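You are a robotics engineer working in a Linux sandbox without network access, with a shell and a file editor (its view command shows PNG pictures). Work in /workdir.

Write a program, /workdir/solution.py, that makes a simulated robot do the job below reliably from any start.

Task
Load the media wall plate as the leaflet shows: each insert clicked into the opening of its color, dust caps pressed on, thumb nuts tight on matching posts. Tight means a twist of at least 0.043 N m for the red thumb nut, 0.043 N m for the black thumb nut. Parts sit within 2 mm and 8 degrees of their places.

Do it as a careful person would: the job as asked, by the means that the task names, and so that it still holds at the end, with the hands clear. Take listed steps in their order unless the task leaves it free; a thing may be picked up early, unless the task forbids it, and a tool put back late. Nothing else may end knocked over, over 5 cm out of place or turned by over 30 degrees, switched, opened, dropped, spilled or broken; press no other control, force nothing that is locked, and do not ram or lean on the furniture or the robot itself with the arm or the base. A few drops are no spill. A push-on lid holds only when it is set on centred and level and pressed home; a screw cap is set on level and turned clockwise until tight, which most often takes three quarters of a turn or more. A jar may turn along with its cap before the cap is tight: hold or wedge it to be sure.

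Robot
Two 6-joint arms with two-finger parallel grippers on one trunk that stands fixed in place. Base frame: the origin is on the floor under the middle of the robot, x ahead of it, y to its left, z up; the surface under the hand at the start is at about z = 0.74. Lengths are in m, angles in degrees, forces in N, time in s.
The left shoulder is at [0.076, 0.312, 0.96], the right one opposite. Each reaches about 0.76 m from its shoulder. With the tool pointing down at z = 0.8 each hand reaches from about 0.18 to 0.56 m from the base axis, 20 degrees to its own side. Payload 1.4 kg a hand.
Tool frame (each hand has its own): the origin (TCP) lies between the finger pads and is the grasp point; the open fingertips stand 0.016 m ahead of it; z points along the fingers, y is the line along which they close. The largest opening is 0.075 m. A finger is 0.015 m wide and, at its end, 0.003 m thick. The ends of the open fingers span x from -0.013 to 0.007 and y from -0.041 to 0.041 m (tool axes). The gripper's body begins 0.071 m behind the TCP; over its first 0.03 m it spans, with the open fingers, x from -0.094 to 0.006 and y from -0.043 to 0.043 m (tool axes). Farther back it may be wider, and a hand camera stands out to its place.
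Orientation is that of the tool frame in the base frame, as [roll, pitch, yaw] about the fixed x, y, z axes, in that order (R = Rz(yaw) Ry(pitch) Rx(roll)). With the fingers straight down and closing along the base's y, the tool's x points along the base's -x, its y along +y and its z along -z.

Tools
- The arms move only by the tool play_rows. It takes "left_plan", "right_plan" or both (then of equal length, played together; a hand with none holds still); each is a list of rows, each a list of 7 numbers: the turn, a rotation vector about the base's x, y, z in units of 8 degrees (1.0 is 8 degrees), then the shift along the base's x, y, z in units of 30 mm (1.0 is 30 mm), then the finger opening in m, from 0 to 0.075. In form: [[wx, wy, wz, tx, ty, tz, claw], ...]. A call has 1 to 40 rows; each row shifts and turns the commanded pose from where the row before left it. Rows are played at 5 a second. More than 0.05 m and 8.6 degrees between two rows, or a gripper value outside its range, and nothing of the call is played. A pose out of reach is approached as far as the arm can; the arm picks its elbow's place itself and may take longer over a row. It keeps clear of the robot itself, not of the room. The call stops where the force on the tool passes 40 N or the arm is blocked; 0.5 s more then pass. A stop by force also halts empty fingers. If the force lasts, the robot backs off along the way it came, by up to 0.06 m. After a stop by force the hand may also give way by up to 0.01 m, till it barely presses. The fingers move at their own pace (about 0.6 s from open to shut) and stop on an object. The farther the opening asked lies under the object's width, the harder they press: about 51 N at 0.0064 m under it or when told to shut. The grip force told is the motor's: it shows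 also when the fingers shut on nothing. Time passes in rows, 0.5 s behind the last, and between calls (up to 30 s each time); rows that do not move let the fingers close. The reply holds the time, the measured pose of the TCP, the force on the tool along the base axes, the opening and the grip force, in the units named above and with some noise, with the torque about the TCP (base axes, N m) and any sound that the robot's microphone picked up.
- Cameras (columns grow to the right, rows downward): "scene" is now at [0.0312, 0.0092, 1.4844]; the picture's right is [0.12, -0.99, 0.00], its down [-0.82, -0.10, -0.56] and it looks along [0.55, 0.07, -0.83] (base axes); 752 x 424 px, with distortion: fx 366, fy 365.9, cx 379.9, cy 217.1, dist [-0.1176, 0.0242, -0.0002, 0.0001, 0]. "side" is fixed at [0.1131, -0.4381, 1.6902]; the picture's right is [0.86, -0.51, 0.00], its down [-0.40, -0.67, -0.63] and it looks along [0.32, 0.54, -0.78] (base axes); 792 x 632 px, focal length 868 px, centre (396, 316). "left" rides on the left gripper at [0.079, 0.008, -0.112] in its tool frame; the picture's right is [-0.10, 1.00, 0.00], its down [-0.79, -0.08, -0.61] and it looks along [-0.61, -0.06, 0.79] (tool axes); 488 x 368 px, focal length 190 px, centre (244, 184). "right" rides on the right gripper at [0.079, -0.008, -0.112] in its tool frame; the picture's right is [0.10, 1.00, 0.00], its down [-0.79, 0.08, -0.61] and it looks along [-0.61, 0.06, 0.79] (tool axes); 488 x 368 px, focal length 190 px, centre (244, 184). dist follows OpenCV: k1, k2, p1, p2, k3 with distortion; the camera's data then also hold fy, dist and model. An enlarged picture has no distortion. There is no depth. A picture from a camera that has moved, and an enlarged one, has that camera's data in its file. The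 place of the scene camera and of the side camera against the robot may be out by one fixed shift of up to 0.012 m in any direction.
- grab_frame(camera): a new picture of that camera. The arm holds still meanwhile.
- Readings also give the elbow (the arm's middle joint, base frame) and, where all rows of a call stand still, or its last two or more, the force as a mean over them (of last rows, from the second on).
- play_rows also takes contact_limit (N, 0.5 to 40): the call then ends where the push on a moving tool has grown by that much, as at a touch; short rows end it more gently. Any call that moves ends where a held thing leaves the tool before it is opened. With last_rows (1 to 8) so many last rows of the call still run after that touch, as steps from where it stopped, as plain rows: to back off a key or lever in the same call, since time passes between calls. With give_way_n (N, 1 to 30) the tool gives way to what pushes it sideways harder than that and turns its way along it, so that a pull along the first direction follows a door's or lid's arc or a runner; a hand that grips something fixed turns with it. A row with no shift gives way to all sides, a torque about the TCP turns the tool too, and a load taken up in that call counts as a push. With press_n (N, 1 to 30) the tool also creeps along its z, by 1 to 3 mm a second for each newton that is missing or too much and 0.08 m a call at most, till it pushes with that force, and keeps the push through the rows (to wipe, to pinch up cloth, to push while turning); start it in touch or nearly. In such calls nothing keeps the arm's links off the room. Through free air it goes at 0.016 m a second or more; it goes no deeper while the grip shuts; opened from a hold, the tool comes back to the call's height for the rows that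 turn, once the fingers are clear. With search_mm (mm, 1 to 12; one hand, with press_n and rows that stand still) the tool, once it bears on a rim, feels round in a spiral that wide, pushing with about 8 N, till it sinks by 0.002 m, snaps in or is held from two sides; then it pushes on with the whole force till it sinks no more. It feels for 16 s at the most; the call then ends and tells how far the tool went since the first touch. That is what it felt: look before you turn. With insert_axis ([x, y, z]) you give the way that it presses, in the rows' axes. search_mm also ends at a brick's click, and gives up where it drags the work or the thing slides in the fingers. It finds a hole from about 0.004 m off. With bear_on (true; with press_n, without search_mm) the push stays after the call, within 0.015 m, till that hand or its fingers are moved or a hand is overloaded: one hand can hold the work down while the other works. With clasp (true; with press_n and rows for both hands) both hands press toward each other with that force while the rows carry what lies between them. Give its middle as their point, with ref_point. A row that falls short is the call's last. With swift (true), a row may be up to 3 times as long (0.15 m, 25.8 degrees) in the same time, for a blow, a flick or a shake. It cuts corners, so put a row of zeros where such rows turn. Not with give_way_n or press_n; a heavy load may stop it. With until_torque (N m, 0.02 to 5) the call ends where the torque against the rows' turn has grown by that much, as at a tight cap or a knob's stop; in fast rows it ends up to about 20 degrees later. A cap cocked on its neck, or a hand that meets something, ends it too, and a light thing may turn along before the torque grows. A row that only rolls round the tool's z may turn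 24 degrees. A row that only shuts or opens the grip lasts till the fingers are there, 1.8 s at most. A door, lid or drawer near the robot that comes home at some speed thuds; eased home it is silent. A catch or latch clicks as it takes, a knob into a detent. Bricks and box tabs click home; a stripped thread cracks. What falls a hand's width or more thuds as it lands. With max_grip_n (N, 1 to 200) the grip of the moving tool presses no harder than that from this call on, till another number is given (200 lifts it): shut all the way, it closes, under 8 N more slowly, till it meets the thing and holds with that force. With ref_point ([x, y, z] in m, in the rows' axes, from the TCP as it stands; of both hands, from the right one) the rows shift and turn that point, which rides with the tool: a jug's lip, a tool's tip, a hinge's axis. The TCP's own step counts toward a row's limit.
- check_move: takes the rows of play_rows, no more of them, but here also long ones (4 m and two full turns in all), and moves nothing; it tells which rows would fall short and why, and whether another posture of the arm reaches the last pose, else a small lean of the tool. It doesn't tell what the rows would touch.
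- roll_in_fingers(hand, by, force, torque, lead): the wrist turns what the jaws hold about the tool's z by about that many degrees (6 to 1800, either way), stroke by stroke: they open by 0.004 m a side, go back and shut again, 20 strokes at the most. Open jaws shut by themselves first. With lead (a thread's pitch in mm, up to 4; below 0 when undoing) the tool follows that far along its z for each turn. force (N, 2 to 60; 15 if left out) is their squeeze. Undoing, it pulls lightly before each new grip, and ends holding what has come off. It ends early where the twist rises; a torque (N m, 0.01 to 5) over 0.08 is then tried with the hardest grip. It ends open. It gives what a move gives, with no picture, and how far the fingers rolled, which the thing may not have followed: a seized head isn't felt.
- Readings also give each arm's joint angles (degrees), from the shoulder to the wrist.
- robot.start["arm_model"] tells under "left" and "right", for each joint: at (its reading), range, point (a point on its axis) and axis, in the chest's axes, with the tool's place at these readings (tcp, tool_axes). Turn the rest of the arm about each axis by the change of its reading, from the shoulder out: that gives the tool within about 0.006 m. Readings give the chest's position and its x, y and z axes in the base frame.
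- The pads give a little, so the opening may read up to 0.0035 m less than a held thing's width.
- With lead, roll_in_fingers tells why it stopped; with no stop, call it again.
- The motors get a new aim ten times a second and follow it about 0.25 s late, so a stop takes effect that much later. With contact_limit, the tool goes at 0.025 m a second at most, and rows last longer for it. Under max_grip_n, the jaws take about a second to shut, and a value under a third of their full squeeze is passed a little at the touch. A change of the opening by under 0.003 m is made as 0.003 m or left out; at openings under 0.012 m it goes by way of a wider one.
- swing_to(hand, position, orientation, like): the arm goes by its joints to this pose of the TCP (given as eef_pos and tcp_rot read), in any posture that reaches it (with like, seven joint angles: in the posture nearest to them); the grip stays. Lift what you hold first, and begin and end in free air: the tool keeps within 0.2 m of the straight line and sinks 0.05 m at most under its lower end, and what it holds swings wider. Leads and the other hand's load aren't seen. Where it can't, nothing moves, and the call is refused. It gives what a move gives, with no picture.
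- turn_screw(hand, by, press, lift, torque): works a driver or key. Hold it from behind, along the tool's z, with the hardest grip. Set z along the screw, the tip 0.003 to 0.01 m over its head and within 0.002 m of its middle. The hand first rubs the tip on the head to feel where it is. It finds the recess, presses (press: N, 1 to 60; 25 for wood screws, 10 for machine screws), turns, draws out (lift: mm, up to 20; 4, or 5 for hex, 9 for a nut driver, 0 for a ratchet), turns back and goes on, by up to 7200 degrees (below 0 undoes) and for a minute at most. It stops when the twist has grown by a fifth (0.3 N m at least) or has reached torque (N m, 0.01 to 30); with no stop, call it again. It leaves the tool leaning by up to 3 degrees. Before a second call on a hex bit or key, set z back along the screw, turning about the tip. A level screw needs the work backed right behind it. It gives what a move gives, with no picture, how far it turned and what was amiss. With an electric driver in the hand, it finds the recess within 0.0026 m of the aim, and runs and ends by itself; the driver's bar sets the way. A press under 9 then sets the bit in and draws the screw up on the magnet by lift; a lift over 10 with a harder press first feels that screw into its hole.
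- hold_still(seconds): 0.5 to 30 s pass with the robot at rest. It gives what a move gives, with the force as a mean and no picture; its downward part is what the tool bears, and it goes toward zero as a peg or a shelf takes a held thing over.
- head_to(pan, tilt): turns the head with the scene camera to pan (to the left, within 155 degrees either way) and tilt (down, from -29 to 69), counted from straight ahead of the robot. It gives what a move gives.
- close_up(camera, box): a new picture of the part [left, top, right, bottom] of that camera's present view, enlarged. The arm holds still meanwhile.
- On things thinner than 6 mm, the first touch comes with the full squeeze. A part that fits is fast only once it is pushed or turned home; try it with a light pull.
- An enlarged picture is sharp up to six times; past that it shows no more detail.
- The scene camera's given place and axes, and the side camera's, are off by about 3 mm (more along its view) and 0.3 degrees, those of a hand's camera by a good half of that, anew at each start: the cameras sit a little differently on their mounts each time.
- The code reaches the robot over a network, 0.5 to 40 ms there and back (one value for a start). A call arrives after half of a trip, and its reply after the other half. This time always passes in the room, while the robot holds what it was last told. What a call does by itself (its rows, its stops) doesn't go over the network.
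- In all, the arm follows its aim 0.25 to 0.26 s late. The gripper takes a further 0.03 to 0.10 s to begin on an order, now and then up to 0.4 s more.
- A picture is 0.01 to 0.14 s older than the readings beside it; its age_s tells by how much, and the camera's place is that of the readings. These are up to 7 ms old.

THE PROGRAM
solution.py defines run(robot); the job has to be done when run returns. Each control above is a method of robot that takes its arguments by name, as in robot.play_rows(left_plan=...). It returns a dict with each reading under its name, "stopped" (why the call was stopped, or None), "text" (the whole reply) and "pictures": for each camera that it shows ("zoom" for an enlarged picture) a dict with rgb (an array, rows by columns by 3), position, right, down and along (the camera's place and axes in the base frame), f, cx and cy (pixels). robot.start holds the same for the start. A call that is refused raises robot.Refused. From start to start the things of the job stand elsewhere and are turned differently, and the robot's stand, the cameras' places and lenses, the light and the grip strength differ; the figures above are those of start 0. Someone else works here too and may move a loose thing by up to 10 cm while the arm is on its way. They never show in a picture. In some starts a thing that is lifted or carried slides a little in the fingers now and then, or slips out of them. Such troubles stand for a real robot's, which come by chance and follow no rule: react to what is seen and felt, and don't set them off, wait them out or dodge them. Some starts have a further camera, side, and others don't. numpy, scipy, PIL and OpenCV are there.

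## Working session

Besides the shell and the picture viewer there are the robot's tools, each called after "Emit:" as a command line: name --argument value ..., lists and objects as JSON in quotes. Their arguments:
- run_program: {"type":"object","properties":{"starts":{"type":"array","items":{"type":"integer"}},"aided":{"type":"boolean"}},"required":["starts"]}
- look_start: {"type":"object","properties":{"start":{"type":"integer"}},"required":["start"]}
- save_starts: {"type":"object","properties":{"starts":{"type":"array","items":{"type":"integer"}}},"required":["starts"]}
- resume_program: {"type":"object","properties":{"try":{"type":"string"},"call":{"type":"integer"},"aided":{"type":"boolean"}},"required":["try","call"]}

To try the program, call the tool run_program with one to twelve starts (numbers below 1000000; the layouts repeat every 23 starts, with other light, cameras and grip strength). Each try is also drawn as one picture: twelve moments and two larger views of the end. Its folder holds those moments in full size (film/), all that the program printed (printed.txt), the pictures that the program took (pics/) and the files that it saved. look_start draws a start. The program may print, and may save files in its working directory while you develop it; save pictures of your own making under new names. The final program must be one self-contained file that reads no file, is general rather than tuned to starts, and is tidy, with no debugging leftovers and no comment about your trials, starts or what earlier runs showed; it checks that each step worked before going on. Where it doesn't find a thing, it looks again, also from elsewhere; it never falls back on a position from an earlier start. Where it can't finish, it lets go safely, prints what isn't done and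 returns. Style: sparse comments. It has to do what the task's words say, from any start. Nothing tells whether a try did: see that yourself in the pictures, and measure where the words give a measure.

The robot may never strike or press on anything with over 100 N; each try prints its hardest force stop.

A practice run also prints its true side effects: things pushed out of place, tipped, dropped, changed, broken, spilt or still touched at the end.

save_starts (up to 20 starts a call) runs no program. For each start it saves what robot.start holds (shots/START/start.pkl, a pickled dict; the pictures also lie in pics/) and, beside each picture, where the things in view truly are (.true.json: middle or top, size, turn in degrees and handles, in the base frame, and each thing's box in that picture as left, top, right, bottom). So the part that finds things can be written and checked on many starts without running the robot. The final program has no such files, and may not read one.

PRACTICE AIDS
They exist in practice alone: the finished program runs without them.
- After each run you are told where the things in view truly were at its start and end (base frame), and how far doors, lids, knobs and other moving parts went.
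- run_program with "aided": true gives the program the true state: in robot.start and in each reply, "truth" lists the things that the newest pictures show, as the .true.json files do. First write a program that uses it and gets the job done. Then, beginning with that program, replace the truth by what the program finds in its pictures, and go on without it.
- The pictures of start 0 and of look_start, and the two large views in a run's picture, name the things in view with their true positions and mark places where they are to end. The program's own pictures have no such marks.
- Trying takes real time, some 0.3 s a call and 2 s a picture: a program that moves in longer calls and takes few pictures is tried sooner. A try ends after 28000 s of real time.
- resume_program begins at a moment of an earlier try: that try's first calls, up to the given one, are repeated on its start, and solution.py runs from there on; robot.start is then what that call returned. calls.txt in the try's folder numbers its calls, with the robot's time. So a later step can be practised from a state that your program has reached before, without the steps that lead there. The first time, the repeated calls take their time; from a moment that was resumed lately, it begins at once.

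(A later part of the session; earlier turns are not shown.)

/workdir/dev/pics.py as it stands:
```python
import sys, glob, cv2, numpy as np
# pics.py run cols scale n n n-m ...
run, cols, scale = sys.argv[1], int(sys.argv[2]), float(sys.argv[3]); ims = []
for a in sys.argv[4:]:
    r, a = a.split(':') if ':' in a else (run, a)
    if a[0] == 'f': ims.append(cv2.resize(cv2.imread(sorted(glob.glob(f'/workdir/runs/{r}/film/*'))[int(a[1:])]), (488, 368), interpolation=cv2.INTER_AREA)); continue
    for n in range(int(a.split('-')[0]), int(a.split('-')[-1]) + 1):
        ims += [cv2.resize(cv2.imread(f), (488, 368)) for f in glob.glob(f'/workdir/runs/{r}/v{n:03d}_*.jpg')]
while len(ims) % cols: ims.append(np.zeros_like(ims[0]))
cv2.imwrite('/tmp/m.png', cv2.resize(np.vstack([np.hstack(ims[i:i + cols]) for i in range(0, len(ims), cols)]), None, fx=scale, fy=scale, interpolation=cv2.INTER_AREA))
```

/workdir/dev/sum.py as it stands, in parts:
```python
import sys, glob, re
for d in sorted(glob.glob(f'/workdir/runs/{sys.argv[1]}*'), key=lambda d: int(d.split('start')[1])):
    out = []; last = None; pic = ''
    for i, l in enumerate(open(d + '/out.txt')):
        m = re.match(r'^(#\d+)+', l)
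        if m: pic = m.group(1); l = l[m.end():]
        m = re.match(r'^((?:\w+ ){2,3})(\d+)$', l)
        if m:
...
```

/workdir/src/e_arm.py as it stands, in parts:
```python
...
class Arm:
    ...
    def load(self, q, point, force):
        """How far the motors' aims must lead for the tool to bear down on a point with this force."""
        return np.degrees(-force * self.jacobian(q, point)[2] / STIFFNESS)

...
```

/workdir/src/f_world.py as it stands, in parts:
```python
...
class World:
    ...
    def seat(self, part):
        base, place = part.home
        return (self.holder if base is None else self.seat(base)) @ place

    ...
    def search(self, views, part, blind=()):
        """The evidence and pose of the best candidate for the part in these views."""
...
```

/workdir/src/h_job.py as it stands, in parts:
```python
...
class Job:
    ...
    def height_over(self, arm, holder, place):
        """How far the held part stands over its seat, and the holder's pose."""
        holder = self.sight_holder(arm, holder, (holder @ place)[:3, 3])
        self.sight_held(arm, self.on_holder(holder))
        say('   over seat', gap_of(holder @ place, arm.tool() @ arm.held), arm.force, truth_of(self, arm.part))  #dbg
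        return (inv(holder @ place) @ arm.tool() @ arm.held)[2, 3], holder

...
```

```bash
cd /workdir && cat > dev/seat.py <<'EOF'
import sys, glob, re
# seat.py run kindword : every set-in outcome
for d in sorted(glob.glob(f'/workdir/runs/{sys.argv[1]}*'), key=lambda d: int(d.split('start')[1].split('_')[0])):
    name = ''; al = ''; n = 0
    for l in open(d + '/out.txt'):
        m = re.match(r'^(#\d+)+', l); pic = m.group(1) if m else ''
        if m: l = l[m.end():]
        l = re.sub(r' +', ' ', l).replace('[ ', '[').replace(' ]', ']')
        m = re.match(r'^((?:\w+ ){2,3})(\d+)$', l)
        if m: name = m.group(1)
        if not re.search(sys.argv[2], name): continue
        if l.startswith(' to') and 'True' in l: print(d.split('_')[-1], name, l.split()[1]); n = 0
        if l.startswith(' align'): al = l[7:].split('over')[0] + l.split('over')[1].split()[0]; n += 1
        if l.startswith(' over seat') and al: print('    ', pic, n, al, '|', l[10:].strip().split(']', 1)[0].split(' ', 4)[-1], l[10:].strip().split(']', 1)[1]); al = ''; n = 0
EOF
python3 dev/seat.py 019 'jack|coupler|post' | cut -c1-130 | head -150
```

```text
start0 blue data jack  9/30/0
     #13 2 [-0. 0.2 0.] 1.5 | 0.2 6.  [-7.2 2.3 7.3] true [-0.3 -0.4 6.5] tilt 1
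     #19 2 [0.1 -0.1 0.] 4.0 | 3.4 9.2  [-3.4 -0.9 6.1] true [1.3 3.4 9.5] tilt 1
     #28 5 [-0.5 -0.2 0.] 2.4 | -2.4 9.4  [-2.3 -1.2 6.9] true [0.3 -2.6 9.5] tilt 2
     #34 2 [-0. -0.1 0.] 2.6 | 5. 9.1  [-2. 0.3 8.1] true [1.4 4.3 9.5] tilt 2
     #40 2 [0. 0.2 0.] 1.6 | -3.1 9.3  [-1.6 1.8 7.9] true [0.2 -3.6 9.5] tilt 1
start0 blue data jack  9/31/0
     #52 2 [0.5 0.1 0.] 3.1 | -0.2 6.2  [-5.1 1.3 6.6] true [-0.3 -0.4 6.5] tilt 0
     #59 3 [0.6 0.3 0.] 2.7 | -4.6 9.2  [-1.2 0.9 7.3] true [1.5 4.4 8.5] tilt 1
     #65 2 [0.1 -0.1 0.] 4.5 | 0.1 6.3  [-2.3 1.2 7.2] true [-0.3 -0.4 6.5] tilt 2
     #73 4 [-0.5 -0.5 0.] 3.0 | -5.9 9.1  [-1.2 1. 7.3] true [1.6 5.4 9.5] tilt 1
     #80 3 [-0.3 -0.6 0.] 4.6 | 3.7 9.2  [-5. 2.4 4.4] true [1.2 -3.7 9.5] tilt 1
start0 blue data jack  9/31/1
     #93 3 [0.5 0.4 0.] 5.1 | 0.2 6.6  [-4. -0.5 5.] true [-0.3 -0.4 6.5] tilt 1
     #97 1 [-0.1 -0.2 0.] 0.7 | -4.2 9.3  [-3.5 0.5 10.] true [1.4 4.3 8.5] tilt 1
     #104 3 [0.2 -0.4 0.] 3.1 | -0.7 9.2  [-1.1 0.5 8.] true [1.8 0.2 9.5] tilt 2
     #110 2 [-0.2 0.3 0.] 4.8 | -6. 9.1  [-3.3 -0.4 8.5] true [0.6 5.5 8.5] tilt 2
     #119 5 [-0.3 -0.4 0.] 4.8 | 3.3 9.2  [-1.6 -0.1 8.9] true [-0.8 -3.4 9.5] tilt 1
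start0 blue data jack  9/29/0
     #131 2 [0. -0.2 0.] 3.3 | 0.2 6.6  [-4.3 0.7 6.4] true [-0.3 -0.4 6.5] tilt 0
     #140 5 [0.1 0.3 0.] 2.2 | -4.3 9.2  [-3.6 2. 4.4] true [0.4 4.5 8.5] tilt 1
     #147 3 [-0. -0.4 0.] 1.9 | 0.1 6.6  [-3.8 0.9 5.] true [-0.3 -0.4 6.5] tilt 1
     #154 3 [-0.1 -0.4 0.] 5.3 | -5.6 9.3  [-1.6 -0.3 9.1] true [0.6 5.5 9.5] tilt 1
     #160 2 [0.1 0.2 0.] 0.6 | 2.5 9.3  [-2.1 0.6 8.4] true [0.3 -2.6 9.5] tilt 1
start0 blue data jack  9/30/0
     #175 5 [-0.1 0.7 0.] 4.2 | -0. 6.3  [-1.8 -1.4 8.2] true [-0.4 -0.5 6.5] tilt 1
     #183 4 [0.1 0.2 0.] 3.4 | -1.2 8.9  [-1.9 -1.4 11.4] true [-0. 1.5 8.5] tilt 1
     #190 3 [-0. -0.1 0.] 1.5 | 0.1 6.4  [-1.3 0.1 8.1] true [-0.4 -0.5 6.5] tilt 1
     #197 3 [0.2 -0.3 0.] 3.5 | -5.5 9.3  [-3.4 0.2 7.8] true [1.6 5.3 9.5] tilt 1
     #206 5 [-0.3 -0.1 0.] 3.9 | 2.7 9.2  [-2.1 0.1 8.8] true [0.3 -2.6 9.5] tilt 1
start0 blue data jack  9/31/0
     #219 3 [-0.3 -0.1 0.] 2.6 | 0. 5.5  [-5.1 1.1 8.1] true [-0.4 -0.5 5.5] tilt 1
start0 orange data jack  9/19/1
     #234 2 [0.4 -0. 0.] 3.7 | 0.7 5.6  [-3. 0.7 5.9] true [0.1 -0.1 6.5] tilt 1
start0 white coax coupler  9/60/0
     #259 5 [0.6 -0.3 0.] 9.9 | -6.9 19.1  [-0.3 -0.4 3.9] true [4.5 7.6 19.] tilt 3
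     #270 5 [1.8 -0.7 0.] 10.1 | -9.8 19.2  [-2.5 -0.8 4.9] true [6. 10.4 19.] tilt 3
     #278 3 [0.2 0.1 0.] 5.3 | 1.2 1.1  [-1.9 0.5 3.5] true [0.3 0.2 1.] tilt 1
start0 grey video coupler  9/22/1
     #299 2 [0.6 0. 0.] 2.6 | 2.3 8.4  [-2.3 0.7 6.5] true [1. 1.6 8.3] tilt 2
     #306 3 [-0.3 0.5 0.] 3.8 | 2.7 8.5  [-3.8 1.4 7.1] true [-0. 1.8 9.3] tilt 1
     #313 3 [-0.1 -0.3 0.] 7.1 | -0.1 1.  [-0.5 0.2 5.5] true [-0.3 -0.2 1.3] tilt 1
start0 red speaker post  9/60/-1
     #352 8 [0.2 0.2 0.] 3.8 | 1.2 0.8  [-3.2 -4.5 3.2] true [-0.1 0.1 1.5] tilt 1
start0 black speaker post  -81/-40/0
     #385 3 [0.5 0.2 0.] 6.3 | 0.5 10.1  [-0.7 -1.9 4.1] true [-0.6 0.6 8.5] tilt 1
     #396 5 [-0.2 -0.1 0.] 14.1 | 4.5 23.2  [-5.8 -2.8 4.4] true [1. 4.4 21.5] tilt 4
     #406 5 [-0.1 -0. 0.] 4.8 | 0.6 10.9  [-0.9 -2.5 5.] true [-1.6 0.8 8.5] tilt 3
     #417 5 [-1.2 3.1 0.] 14.1 | 5.5 23.3  [-5.7 -2.5 4.5] true [-0.8 5.7 21.5] tilt 3
     #429 6 [1.5 2. 0.] 14.1 | 8.5 23.3  [-5.2 -2.3 4.6] true [-7.4 8.8 21.5] tilt 3
start0 black speaker post  9/60/-1
     #452 5 [2.5 -1. 0.] 11.9 | -8.7 21.  [-2.7 -1.9 4.7] true [-3.5 8.2 21.5] tilt 3
     #464 6 [0.8 0.8 0.] 11.9 | -9.6 21.1  [-2.4 -1.2 5.4] true [-4.5 8.3 21.5] tilt 4
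     #474 4 [0. -0.4 0.] 3.2 | 0.3 7.6  [-2.8 -2. 3.6] true [-0.6 0.6 8.5] tilt 1
     #490 10 [-0.9 1.4 0.] 2.2 | -3.3 8.8  [-8. -3. 5.6] true [-2.3 2.9 9.5] tilt 1
     #498 3 [0.2 -0.1 0.] 5.4 | 0.2 8.5  [-1.5 -1.5 2.3] true [-1.8 -0.2 8.5] tilt 2
start0 black speaker post  8/60/-1
     #516 6 [0.5 -0.3 0.] 3.2 | 0.3 0.3  [0.5 -0.7 1.3] true [0.2 -0.5 0.5] tilt 0
start3 blue data jack  0/31/0
     #14 3 [0.3 0. 0.] 2.4 | 4.2 9.1  [-5.3 2. 6.5] true [1.1 4.1 8.5] tilt 2
     #21 3 [0.4 -0.1 0.] 2.1 | 3.9 9.  [-2.8 0.1 8.1] true [1.1 3.1 8.5] tilt 2
     #28 3 [-0.4 -0.4 0.] 2.0 | -2.4 8.9  [-2.3 1.7 8.9] true [0. -3.9 9.5] tilt 1
     #34 2 [-0.1 -0.5 0.] 3.8 | 5.5 9.1  [-1.7 -0.8 8.8] true [1.1 5.1 8.5] tilt 2
     #42 4 [-0.1 0.2 0.] 2.6 | -0.2 5.9  [-3.5 3. 4.1] true [0.1 -0.9 6.5] tilt 3
start3 orange data jack  0/19/0
     #60 5 [-0.3 0.2 0.] 2.5 | 0.3 4.5  [-1.9 -0.6 8.8] true [-0.1 -0.9 5.5] tilt 1
start3 white coax coupler  0/62/0
     #86 5 [-0.2 -0.1 0.] 2.5 | 0.3 7.5  [-11.2 -4.4 8.3] true [0.1 -0. 8.] tilt 1
     #97 5 [1.5 0.8 0.] 9.7 | -9.1 19.  [-3.7 -2.3 4.1] true [-5.9 10. 19.] tilt 3
     #108 5 [0.3 0. 0.] 3.0 | 0.4 8.1  [-3.8 -1.4 4.2] true [-0.9 1. 8.] tilt 1
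     #120 6 [0.3 -0.2 0.] 9.8 | -10.5 18.9  [0.5 0.4 2.2] true [-4.9 11. 19.] tilt 3
     #129 4 [0.1 -0.2 0.] 5.2 | 0.2 8.8  [-1. -0.1 1.5] true [-2.9 1. 9.] tilt 1
start3 white coax coupler  0/59/0
     #145 4 [0.4 0.4 0.] 4.7 | -2.1 8.7  [-3.2 -1.3 2.4] true [-1.9 3. 9.] tilt 1
     #157 6 [0.4 0.9 0.] 9.9 | -8.5 18.8  [-1.4 -0.3 3.3] true [-3.9 9. 19.] tilt 3
     #166 4 [2.6 1. 0.] 9.8 | -7.3 18.9  [-0.6 -0.1 2.2] true [-5.9 8. 19.] tilt 2
     #178 6 [1.3 1. 0.] 9.9 | -11.3 18.9  [-3.3 -0.8 5.7] true [-4.9 12. 19.] tilt 3
     #187 4 [-0.1 -0.1 0.] 4.4 | 1. 7.5  [-5. -1.3 6.6] true [0. -0. 8.] tilt 1
start3 white coax coupler  0/60/0
     #204 5 [-0.3 0.3 0.] 4.0 | -2.1 8.7  [-0.7 -1.8 2.7] true [-2.9 3. 9.] tilt 0
     #213 4 [1.2 0.8 0.] 9.9 | -8.6 18.8  [-0.8 -0.5 2.] true [-4.9 9. 19.] tilt 3
     #226 7 [-0. 0.3 0.] 5.6 | -0.2 1.2  [0.2 -0.3 1.7] true [0. -0. 1.] tilt 0
start3 grey video coupler  0/33/0
     #247 2 [-0.3 -0.4 0.] 1.4 | 2. 8.7  [-2.5 1.3 3.8] true [1. 2. 8.3] tilt 2
     #254 3 [-0.2 0.4 0.] 3.0 | 6. 8.7  [-2.3 0.9 6.7] true [1. 5. 8.3] tilt 1
     #260 2 [0.2 -0.2 0.] 1.5 | -0.1 1.  [-1. 0.6 3.] true [-0. 0. 1.3] tilt 1
start3 red speaker post  0/61/-1
     #284 4 [-0.2 -0.3 0.] 0.9 | -1.4 1.8  [-0.3 0.5 2.1] true [-1. -0.1 1.5] tilt 1
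start3 black speaker post  0/61/0
     #323 6 [-0.2 -0.2 0.] 4.6 | -1.2 8.5  [-1.3 -0.6 2.3] true [-1. 1.9 8.5] tilt 4
     #335 6 [0.4 -0.1 0.] 3.2 | -1.7 8.7  [-2.3 0.5 1.8] true [-0. 2.9 8.5] tilt 2
     #347 6 [-0.4 -0.1 0.] 4.9 | -0.1 8.5  [-6. -1.8 6.2] true [-1. 0.9 8.5] tilt 2
     #358 5 [1.8 0.8 0.] 12.1 | -9.8 21.1  [-3.4 -2. 5.1] true [-4. 8.9 21.5] tilt 4
     #369 5 [0.3 0.2 0.] 5.4 | -1. 8.9  [-0.8 -0.2 2.8] true [-2. 1.9 9.5] tilt 2
start3 black speaker post  0/60/0
     #387 6 [0.1 0.1 0.] 3.8 | 2.7 -0.2  [3.1 2.7 -0.2] true [-0.1 -0.1 0.5] tilt 1
start5 blue data jack  5/30/0
     #14 2 [0.4 0.3 0.] 1.8 | 4. 9.3  [-4.2 2.2 7.7] true [2.1 4.1 9.5] tilt 2
     #20 2 [0.3 -0.4 0.] 3.6 | 4. 9.1  [-2.4 0.2 8.4] true [1.1 4.2 8.5] tilt 1
     #27 3 [0.2 -0.5 0.] 3.0 | -2. 9.3  [-1.7 0.8 10.9] true [0.6 -1.8 9.5] tilt 1
     #35 4 [0.1 -0.2 0.] 2.7 | 6.3 9.1  [-5.4 2. 8.4] true [2.3 6.1 8.5] tilt 1
     #43 4 [-0.5 0.3 0.] 2.9 | -0.2 4.9  [-2.1 1.2 7.7] true [0.8 0.2 4.5] tilt 1
start5 orange data jack  5/31/0
     #58 2 [-0.3 0.1 0.] 4.0 | 0.3 5.  [-2.4 3.9 5.8] true [-0.1 0.1 5.5] tilt 1
start5 white coax coupler  -85/-41/0
     #85 6 [-0.1 -0.3 0.] 2.4 | -0.1 8.2  [-3.3 0.1 1.9] true [-0.1 0.1 8.] tilt 3
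     #95 5 [0. -0.3 0.] 6.4 | 0.5 0.4  [-2.4 -0.8 1.4] true [-0.1 0.1 1.] tilt 1
start5 grey video coupler  5/31/1
     #117 3 [-0.1 0.2 0.] 2.8 | 0.2 0.8  [-2.9 0.2 7.7] true [0.1 -0.1 1.3] tilt 2
start5 red speaker post  -85/-37/0
     #154 10 [-0. -0.1 0.] 0.6 | 2.2 4.7  [-0.1 -0.3 1.6] true [1.3 1.8 8.5] tilt 2
start5 black speaker post  5/60/0
     #184 3 [-0.1 -0. 0.] 4.2 | 1.9 0.9  [-0.7 1.1 1.7] true [0.2 -0.3 1.5] tilt 2
start6 blue data jack  1/32/0
     #17 5 [-0.2 -0.6 0.] 1.7 | 0.8 4.4  [-6. 1.9 4.5] true [0.1 0.2 4.5] tilt 0
start6 orange data jack  0/19/0
     #32 2 [0.3 0.3 0.] 4.4 | -0.2 4.4  [1.1 -0.2 7.5] true [-0.1 0.2 4.5] tilt 2
start6 white coax coupler  0/61/0
     #56 4 [-0.4 -0.2 0.] 5.4 | -0.3 8.5  [-3.7 -2.8 4.8] true [-0.9 1. 9.] tilt 1
     #68 6 [1.8 1.2 0.] 9.9 | -9.3 18.9  [-3.8 -1.2 5.3] true [-5.8 10. 19.] tilt 3
     #77 4 [0.2 -0.2 0.] 6.3 | -1. 8.9  [-1.9 -2. 2.1] true [-2.9 2. 9.] tilt 2
     #88 5 [1.9 1.2 0.] 9.8 | -11.8 19.1  [-4.3 0. 7.9] true [-6.8 12. 19.] tilt 4
     #100 6 [-0.3 -0.5 0.] 3.5 | 0.1 8.9  [-1.6 -1.5 1.9] true [-2.9 1. 9.] tilt 2
start6 white coax coupler  0/59/0
     #119 7 [0. 0.3 0.] 2.8 | 0.5 8.1  [-4.1 -2.2 5.7] true [-0.9 1. 8.] tilt 1
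     #131 6 [1.4 0.5 0.] 9.9 | -9.3 18.9  [-2.3 0.2 3.6] true [-4.8 10. 19.] tilt 2
     #142 5 [0.4 0. 0.] 2.3 | 1.9 0.9  [-2.8 -0.6 6.2] true [0.1 -0. 1.] tilt 1
start6 white coax coupler  1/30/0
     #160 2 [0.1 0.4 0.] 2.7 | 2.5 8.4  [-2.2 1.6 7.4] true [0.1 2. 9.] tilt 2
     #168 3 [0.1 0.3 0.] 5.3 | 0.7 0.5  [-0.2 -1.3 6.6] true [0.1 -0. 1.] tilt 1
start6 grey video coupler  0/23/1
     #185 2 [-0.4 -0.1 0.] 5.7 | -0.2 0.3  [-0.8 1.3 6.3] true [-0.1 0. 0.3] tilt 1
start6 red speaker post  -90/-41/1
     #218 9 [0.2 0.8 0.] 14.0 | 5.6 22.9  [-0.1 -1.4 4.7] true [-1.9 5.8 21.5] tilt 3
     #235 11 [-1.6 1.5 0.] 4.1 | -0.3 1.2  [0.7 -0.5 2.] true [2.1 -0.3 8.5] tilt 2
start6 black speaker post  -90/-41/0
     #261 5 [-0.3 2.6 0.] 14.2 | 5.7 23.2  [-0.7 -2. 5.7] true [-5.1 5.8 21.5] tilt 4
     #272 5 [-0.7 1. 0.] 14.0 | 7. 23.3  [0.9 -1.5 4.6] true [-4.1 6.8 21.5] tilt 3
     #281 4 [-2.3 3. 0.] 14.3 | 4.1 23.3  [-1. 0.4 3.6] true [-8.1 3.8 21.5] tilt 3
     #292 5 [-1.4 1.5 0.] 13.9 | 5.5 23.2  [-1.2 -1.1 4.4] true [-1.1 5.8 21.5] tilt 2
     #306 8 [-3.4 3.7 0.] 14.5 | 3.7 23.6  [-3.7 -1.4 5.1] true [-9.1 3.8 21.5] tilt 4
start6 black speaker post  91/60/0
     #327 9 [-0. 0.4 0.] 3.3 | -0.1 7.5  [1.5 -3.1 3.8] true [-0.1 -0.2 7.5] tilt 2
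     #341 8 [0.8 4.7 0.] 12.0 | 6.2 21.  [-3. -1.8 5.4] true [-8.1 5.8 21.5] tilt 3
     #355 8 [-1.1 0.3 0.] 11.8 | 5.8 20.8  [0.2 -2.8 8.2] true [-2.1 5.8 21.5] tilt 3
     #367 6 [0.8 1.4 0.] 12.0 | 8.2 21.  [-3.2 -4.7 5.7] true [-8.1 7.8 21.5] tilt 3
     #378 5 [1.4 1.4 0.] 11.7 | 8.2 20.9  [-0.5 -1.6 6.6] true [-0.1 7.8 21.5] tilt 3
start6 black speaker post  91/62/0
     #395 5 [0.3 0.2 0.] 11.4 | 4.3 20.4  [0. -2.3 6.6] true [2.9 4.7 21.5] tilt 5
     #407 6 [-1. 1.6 0.] 10.7 | 2.8 19.7  [-4. -2.8 8.4] true [-2.1 2.8 20.5] tilt 7
```

```bash
cd /workdir
python3 dev/pics.py 019_start0 4 0.75 531-533 568-570 019_start3:417-419 019_start16:212-214
```

```text
(no output)
```

View /tmp/m.png

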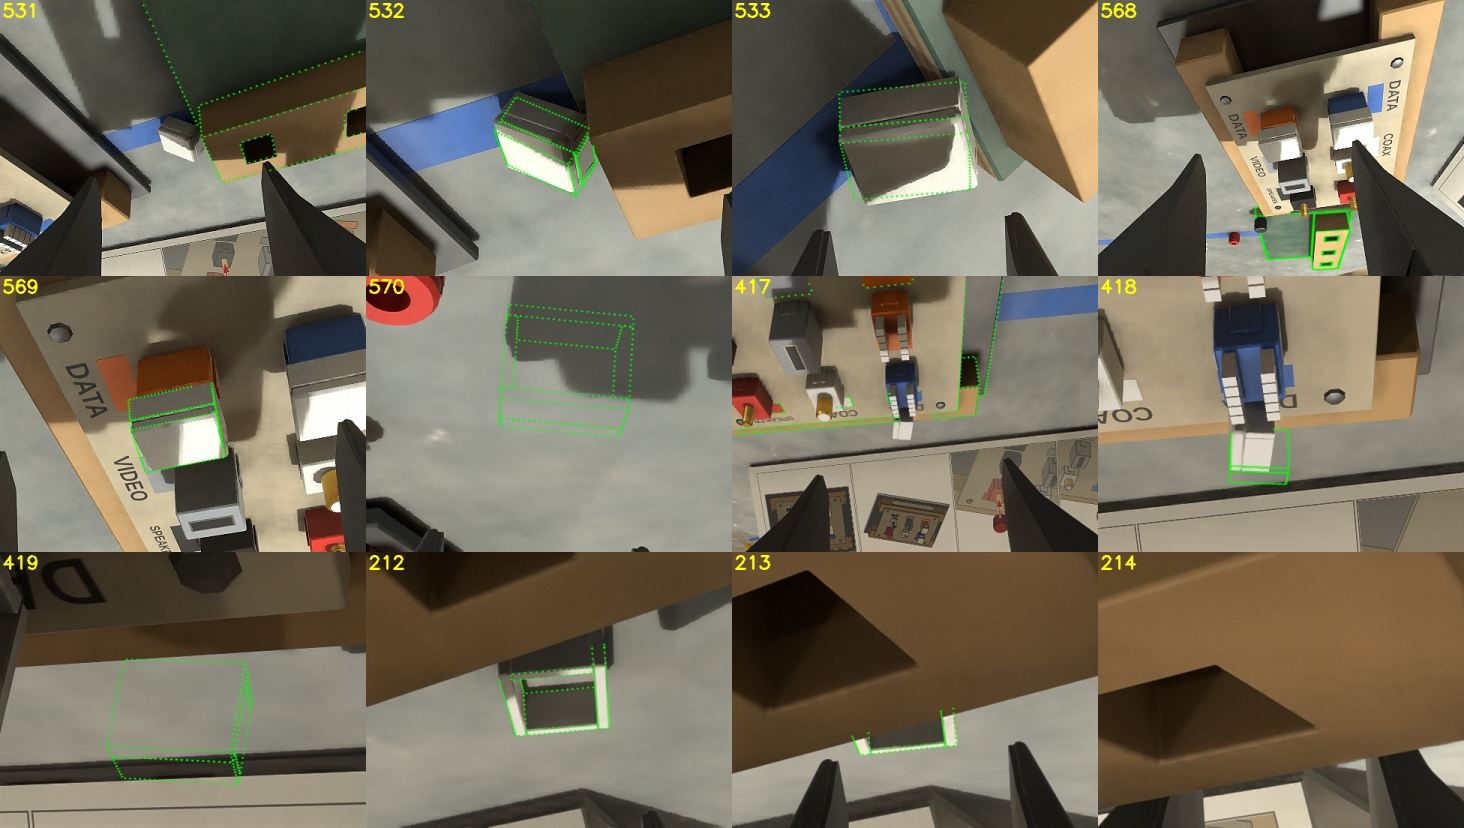

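```bash
cd /workdir && cat > dev/at.sh <<'EOF'
#!/bin/bash
# at.sh run_dir picA picB : log between two pictures (all lines but holder fits)
awk -v a="#$2" -v b="#$3" '{ if (!on && match($0, a "([^0-9]|$)")) on=1; if (on) print; if (on && match($0, b "([^0-9]|$)")) { n++ } if (n) { n++; if (n > 3) exit } }' /workdir/runs/$1/out.txt | sed 's/^\(#[0-9]*\)*\(#[0-9]*\)/\2/' | grep -v "> stops so far\|   holder 0\|   register\|^survey" | grep -v "${4:-zzzz}" | sed 's/  */ /g; s/\[ /[/g; s/\. /.0 /g; s/ \]/]/g' | cut -c1-140
EOF
chmod +x dev/at.sh; dev/at.sh 019_start0 531 575 '   align\|   sight 0.[3-9]'; echo; dev/at.sh 019_start3 395 420 '   align\|   sight 0.[3-9]'
```

```text
#532 inspect [80, 46, 44, 40, 38, 37, 31, 31] 80 [18.3 -4.2 173.8 -1.4 1.5 0.5] err [0.6 1.1 0.1] tilt 37/36
 grasp left -19/16/34 w 23.2 spare 3 cost 1.20 exact 
 sight 0.24 [0.4 -0.9 0.9 0.4 -1.6 -3.1] depth -2.9
#533 TROUBLE it is not where it should be
dust cap 2105
#536 inspect [123, 71, 64, 63, 50, 38, 32, 30] 123 [4.1 -0.4 1.8 -3.6 1.1 -0.3] err [-2.5 1.6 -0.6] tilt 36/36
 grasp left -101/4/0 w 18.4 spare 5 cost 0.47 exact 
#539 gripped [-0.4 0.3 -0.1 -0.9 1.6 -2.2] gap 17.8 of 18.4 [0.9 -0.1 1.9]
#540 to 8/42/0 [0.6 0.1 0.8] True
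#547 over seat [-1.9 0.0 0.3 0.3 -0.7 3.8] [1.0 0.0 0.2] true [-0.4 -0.6 4.2] tilt 0
 push 8 False [-1.8 -0.1 0.3 0.7 -0.7 0.5] [-1.5 0.8 6.1]
 push 11 False [-1.8 -0.1 0.4 -0.0 -0.4 0.2] [0.0 0.2 6.4]
 push 14 False [-1.9 -0.2 0.6 -0.1 -0.3 0.3] [-1.6 0.8 6.4]
 push 17 False [-1.9 -0.2 0.6 0.0 -0.7 0.1] [-1.9 0.8 5.7]
 > heard: snap
 push 20 True [-1.8 -0.4 0.8 1.6 -1.7 -1.9] [-3.8 1.0 9.6]
#549 over seat [0.1 -0.4 0.4 0.0 -0.6 0.4] [-1.9 0.5 2.6] true [-0.4 -0.6 0.2] tilt 0
dust cap 2176
#551 inspect [141, 119, 118, 113, 82, 81, 28, 20] 141 [-179.8 1.0 -0.5 -2.4 1.8 11.5] err [-1.2 1.3 -0.2] tilt 180/0
 grasp left 4/50/0 w 23.2 spare 5 cost 2.17 exact 
#554 gripped [1.5 -0.9 -0.3 -3.0 -0.2 0.2] gap 22.6 of 23.2 [-1.9 0.0 1.6]
#555 to 60/-32/-1 [0.4 0.1 0.8] False
 put [-0.3 0.2 -0.3 3.7 2.1 -3.9] [-2.5 2.9 5.8]
dust cap 2210
#557 inspect [169, 169, 85, 83, 59, 58, 51, 4] 169 [1.3 170.4 -0.9 6.4 2.7 8.0] err [-0.2 -0.1 -0.4] tilt 90/90
 grasp left -119/40/0 w 23.2 spare 5 cost 1.13 exact 
#560 gripped [0.5 1.6 0.6 -0.0 -0.0 -0.3] gap 22.8 of 23.2 [-0.5 0.4 0.8]
#561 to 99/-51/0 [0.5 0.1 0.8] True
#566 over seat [0.4 -0.2 -0.2 0.2 0.6 1.3] [-0.6 -1.8 2.6] true [-0.8 -0.0 2.2] tilt 1
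dust cap 2263
#569 inspect [14, -3, -4, -15, -29, -33, -36, -40, -56, -60] 65 [112.2 -26.2 113.7 -205.9 133.2 -47.2] err [-100.6 -215.8 -52.5] tilt 90/0
 grasp right 73/40/0 w 23.2 spare 5 cost 2.07 exact 
 sight 0.05 [-0.8 2.8 -0.2 7.6 2.6 2.4] depth 0.1
#570 TROUBLE it is not where it should be
dust cap 2299
#573 inspect [48, 9, -6, -7, -9, -10, -34, -34] 48 [0.1 0.0 0.5 3.4 -7.7 -12.2] err [28.0 -132.1 -56.4] tilt 0/0
 grasp left 10/55/0 w 18.0 spare 3 cost 9.68 (np.float64(77.55106020681563), np.float64(-1.0760270258615798)) 
 sight 0.0 [-0.7 0.3 -0.1 0.8 1.8 0.2] depth 0.0
#574 TROUBLE it is not where it should be
dust cap 2345
#577 inspect [92, 85, 84, 82, 80, 67, 56, 24] 92 [18.0 -20.0 -89.0 4.1 0.5 6.9] err [29.0 -135.5 -49.9] tilt 24/0
 grasp right -81/-19/1 w 18.0 spare 3 cost 0.79 (np.float64(55.303732422378374), np.float64(2.13227432424684)) 

#396 over seat [-1.1 -0.9 -0.4 0.1 0.4 -0.1] [-2.7 -1.4 5.0] true [-0.1 -0.1 0.5] tilt 0
#398 over seat [-1.1 -0.8 -0.6 0.2 0.4 -0.1] [0.5 0.9 -5.9] true [-0.1 -0.1 0.5] tilt 0
dust cap 1364
#400 inspect [103, 71, 61, 51, 48, 48, 23] 103 [178.5 -0.3 -1.9 -0.1 -0.1 11.2] err [0.0 -0.5 0.0] tilt 91/90
 grasp left -108/30/0 w 23.2 spare 5 cost 1.17 exact 
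#403 gripped [-0.6 0.1 -0.2 0.5 -0.3 0.4] gap 22.7 of 23.2 [0.1 0.5 1.6]
#404 to 90/-65/0 [0.6 0.1 0.8] True
#409 over seat [-0.0 -0.5 0.6 -1.5 -5.1 6.9] [-0.6 -0.5 2.5] true [-1.9 5.1 12.2] tilt 174
#416 over seat [-0.9 -1.6 0.2 0.9 -6.8 4.2] [-3.2 -0.4 1.4] true [-4.9 6.1 10.2] tilt 175
dust cap 1451
#418 inspect [72, 50, 49, 45, 43, 33, 23, 13, -34, -57] 72 [-75.2 -63.0 -77.3 -15.4 -92.9 -50.4] err [75.6 -4.1 -41.7] tilt 89/90
 grasp left -15/39/-13 w 26.0 spare 3 cost 3.16 (np.float64(2.797541334179213), np.float64(1.0014082801394235)) 
 sight 0.1 [-0.4 -2.0 -1.0 -4.5 -0.6 -4.1] depth -2.4
#419 TROUBLE it is not where it should be
dust cap 1467
#421 inspect [105, 86, 85, 80, 76, 62, 57, 56] 105 [1.1 -1.0 0.4 0.1 -0.8 -1.0] err [-0.5 0.5 0.2] tilt 91/90
 grasp left -47/-10/0 w 23.2 spare 5 cost 2.09 exact 
```

```bash
cd /workdir && dev/at.sh 019_start0 671 756 '   align\|   sight 0.[3-9]\|   stroke [0-9]*[1-46-9] ' | head -80
```

```text
#671 inspect [103, 103, 70, 62] 103 [-177.5 -0.0 1.8 -0.2 1.5 13.6] err [-2.5 -0.3 0.6] tilt 91/90
 grasp right 121/-30/0 w 15.8 spare 5 cost 0.12 exact 
#674 gripped [0.2 0.1 -0.3 -0.4 0.2 0.4] gap 14.3 of 15.8 [0.3 0.5 -0.3]
#675 to -21/60/0 [0.6 0.0 0.8] True
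#682 over seat [-1.7 1.3 -0.0 -1.6 -1.4 12.5] [-0.4 1.1 3.5] true [0.6 5.1 12.1] tilt 2
#690 over seat [-1.7 0.2 -1.1 -3.8 -2.3 12.4] [-1.1 -0.1 4.0] true [1.1 8.1 12.1] tilt 2
#697 over seat [0.1 -0.4 1.0 0.7 -0.6 12.4] [0.0 0.4 1.5] true [0.3 3.1 12.1] tilt 2
#703 over seat [0.8 1.4 -0.1 -5.7 -0.8 11.9] [-2.4 -1.9 2.0] true [3.2 8.8 11.1] tilt 1
#711 over seat [0.3 3.0 0.3 4.0 0.6 6.7] [-1.9 -0.8 4.5] true [-0.2 0.2 6.1] tilt 0
red thumb nut 3015
#714 inspect [40, 2, 2, 1, -2, -6, -12, -13] 40 [-3.3 -2.0 120.2 -7.0 -0.3 -1.3] err [-0.2 -0.2 0.7] tilt 0/0
 strokes left 25/45/0 -85/45/0
#717 nut over 6.99 true [-0.2 0.2 6.1] tilt 0
 stroke 0 0.06 gap 14.3 [-3.8 1.6 0.3] [-0.5 0.7 -0.7 4.7 0.8 0.5] 3046
#719 nut over 6.28 true [-0.2 0.2 5.1] tilt 0
 stroke 5 0.06 gap 14.9 [-3.0 1.8 -0.3] [-1.0 0.3 -0.4 2.6 0.6 -0.7] 3123
#721 nut over 5.74 true [-0.3 -0.8 3.1] tilt 0
 stroke 10 0.05 gap 14.9 [-2.9 0.0 0.2] [-1.1 0.3 -0.2 2.8 0.9 -0.1] 3199
#723 nut over 4.22 true [-0.3 -0.8 2.1] tilt 0
 stroke 15 0.06 gap 14.3 [-1.7 0.5 -0.2] [-1.9 1.2 -0.3 7.6 1.1 1.3] 3274
#724 sight 0.2 [1.9 0.9 0.3 2.6 -4.1 1.0] depth -0.3
#725 TROUBLE it is not where it should be
red thumb nut 3345
#728 inspect [50, 27, 16, 14, 9, 0, -2, -40] 50 [0.5 0.7 0.4 -0.6 -0.6 0.9] err [-0.5 -0.1 0.9] tilt 1/0
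 strokes left 25/45/0 -85/45/0
#731 nut over 0.93 true [-0.2 0.3 0.1] tilt 0
 stroke 0 0.08 gap 15.0 [-4.8 -0.1 2.1] [-0.4 -0.1 -0.2 -0.7 0.9 2.6] 3385
#732 sight 0.17 [1.1 0.3 0.3 -0.4 -2.4 -0.2] depth 0.0
#733 TROUBLE it is not where it should be
red thumb nut 3456
#735 inspect [49, 19, 19, 15, 14, 9, -1, -23] 49 [0.8 0.7 -0.0 -0.5 -0.7 0.9] err [-0.7 -0.2 0.9] tilt 1/0
 strokes left 25/45/0 -85/45/0
#738 nut over 0.85 true [-0.2 0.3 0.1] tilt 0
 stroke 0 0.09 gap 15.1 [-3.5 0.3 1.0] [-0.7 0.2 -0.5 2.1 1.4 3.9] 3493
#740 nut over 2.61 true [-0.2 0.3 0.1] tilt 0
 > stopped in row 24 (left hand): the held thing left the tool; the commanded pose is now the measured one
 TROUBLE stopped in row 24 (left hand): the held thing left the tool; the commanded pose is now the measured one
red thumb nut 3576
#742 inspect [8, 8, -6, -12, -12, -18, -19, -20] 1 [111.6 -32.1 109.5 14.3 63.3 -32.4] err [60.7 -12.9 -42.3] tilt 90/0
 TROUBLE it is not where it was seen
red thumb nut 3606
#745 inspect [53, 22, 4, 4, 0, -11, -24] 53 [0.8 0.1 0.2 -0.4 -0.5 0.8] err [-0.5 -0.2 0.8] tilt 1/0
 strokes left 25/45/0 -85/45/0
#748 nut over 0.84 true [-0.2 0.3 0.1] tilt 0
 stroke 0 0.12 gap 15.1 [-3.9 1.0 1.0] [-0.2 0.8 -1.2 5.2 0.6 -0.2] 3645
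#749 sight 0.14 [1.9 -1.0 0.3 -2.2 -3.8 -1.2] depth 0.2
#750 TROUBLE it is not where it should be
red thumb nut 3715
#752 inspect [52, 18, 17, 16, 8, 4, 2, -2, -24] 52 [0.7 0.8 -0.0 -0.5 -0.9 0.9] err [-0.9 -0.3 0.9] tilt 1/0
 strokes left 25/45/0 -85/45/0
#755 nut over 0.95 true [-0.2 0.3 0.1] tilt 0
 stroke 0 0.09 gap 15.1 [-3.5 -0.1 0.8] [-0.4 0.3 0.0 3.6 1.0 3.9] 3754
 > stopped in row 24 (left hand): the held thing left the tool; the commanded pose is now the measured one
 TROUBLE stopped in row 24 (left hand): the held thing left the tool; the commanded pose is now the measured one
black thumb nut 3821
#757 inspect [91, 65, 30, 21] 91 [0.0 0.9 0.8 2.2 0.7 -0.0] err [1.4 0.3 0.1] tilt 1/0
 grasp left 0/50/0 w 15.8 spare 5 cost 0.12 exact 
```

```bash
cd /workdir && python3 dev/pics.py 019_start0 4 0.75 725 733 742 750 019_start5:370 019_start5:382 019_start6:592 019_start6:722 019_start6:638 019_start11:465 019_start16:302 019_start16:373
```

```text
(no output)
```

View /tmp/m.png

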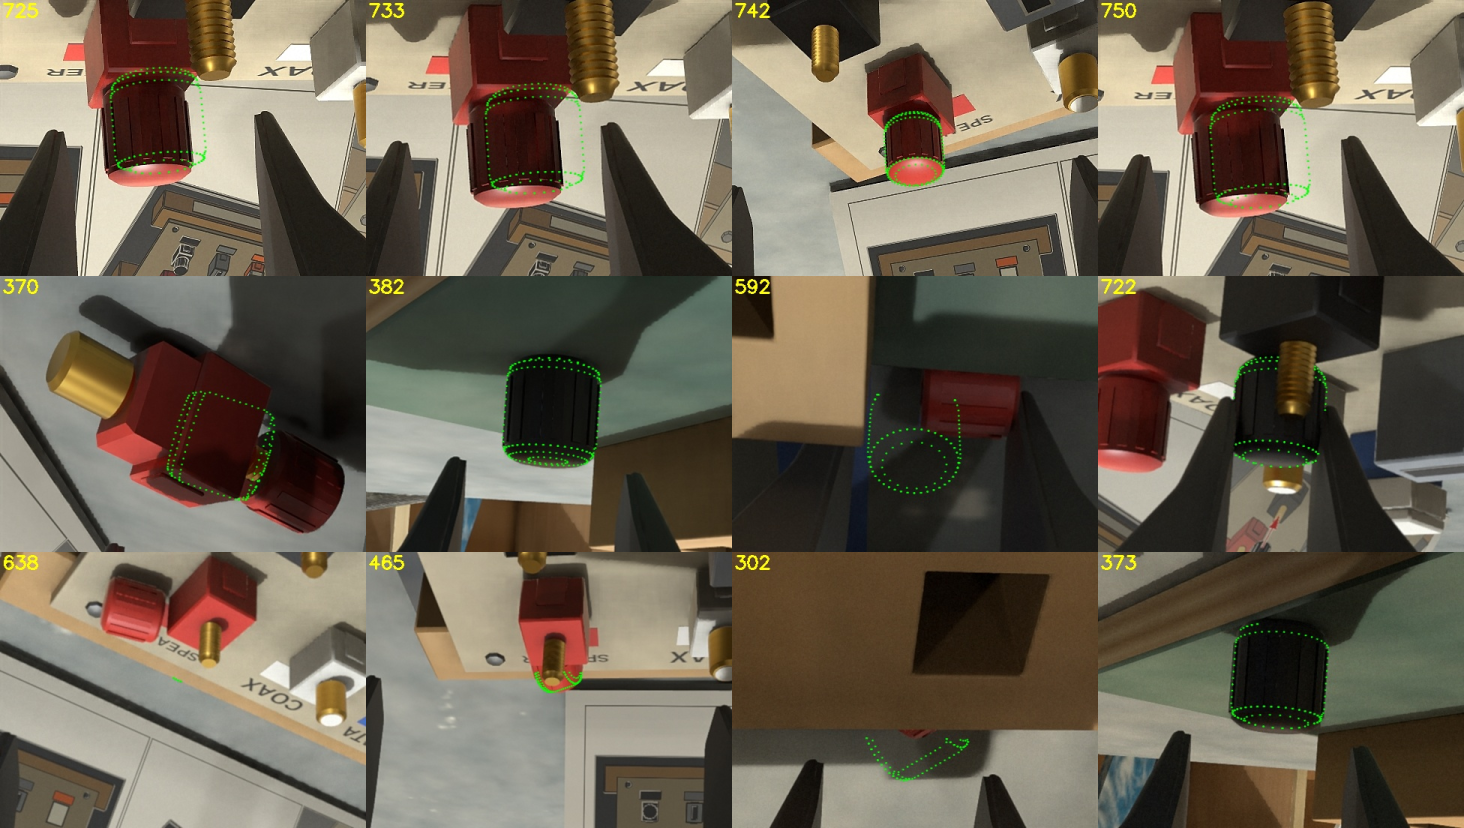

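```bash
cd /workdir && cat > dev/raw.py <<'EOF'
import sys, pickle, cv2, numpy as np
# raw.py cols scale gamma run:n ... : pictures without overlay
cols, scale, gamma = int(sys.argv[1]), float(sys.argv[2]), float(sys.argv[3]); ims = []; run = None
for a in sys.argv[4:]:
    if ':' in a: run, a = a.split(':')
    d = pickle.load(open(f'/workdir/runs/{run}/v{int(a):03d}.pkl', 'rb')); im = cv2.imdecode(d[0], 1)[..., ::-1]
    h, w = im.shape[:2]; im = im[h // 2 - 130:h // 2 + 130, w // 2 - 130:w // 2 + 130]
    im = (255 * (im / 255) ** gamma).astype(np.uint8); im = cv2.resize(im, None, fx=scale, fy=scale, interpolation=cv2.INTER_CUBIC); cv2.putText(im, a, (3, 22), 0, 0.8, (0, 255, 255), 2); ims.append(im)
while len(ims) % cols: ims.append(np.zeros_like(ims[0]))
cv2.imwrite('/tmp/m.png', np.vstack([np.hstack(ims[i:i + cols]) for i in range(0, len(ims), cols)]))
EOF
python3 dev/raw.py 3 1.8 0.55 019_start0:672 674 675 682 711 717
```

```text
(no output)
```

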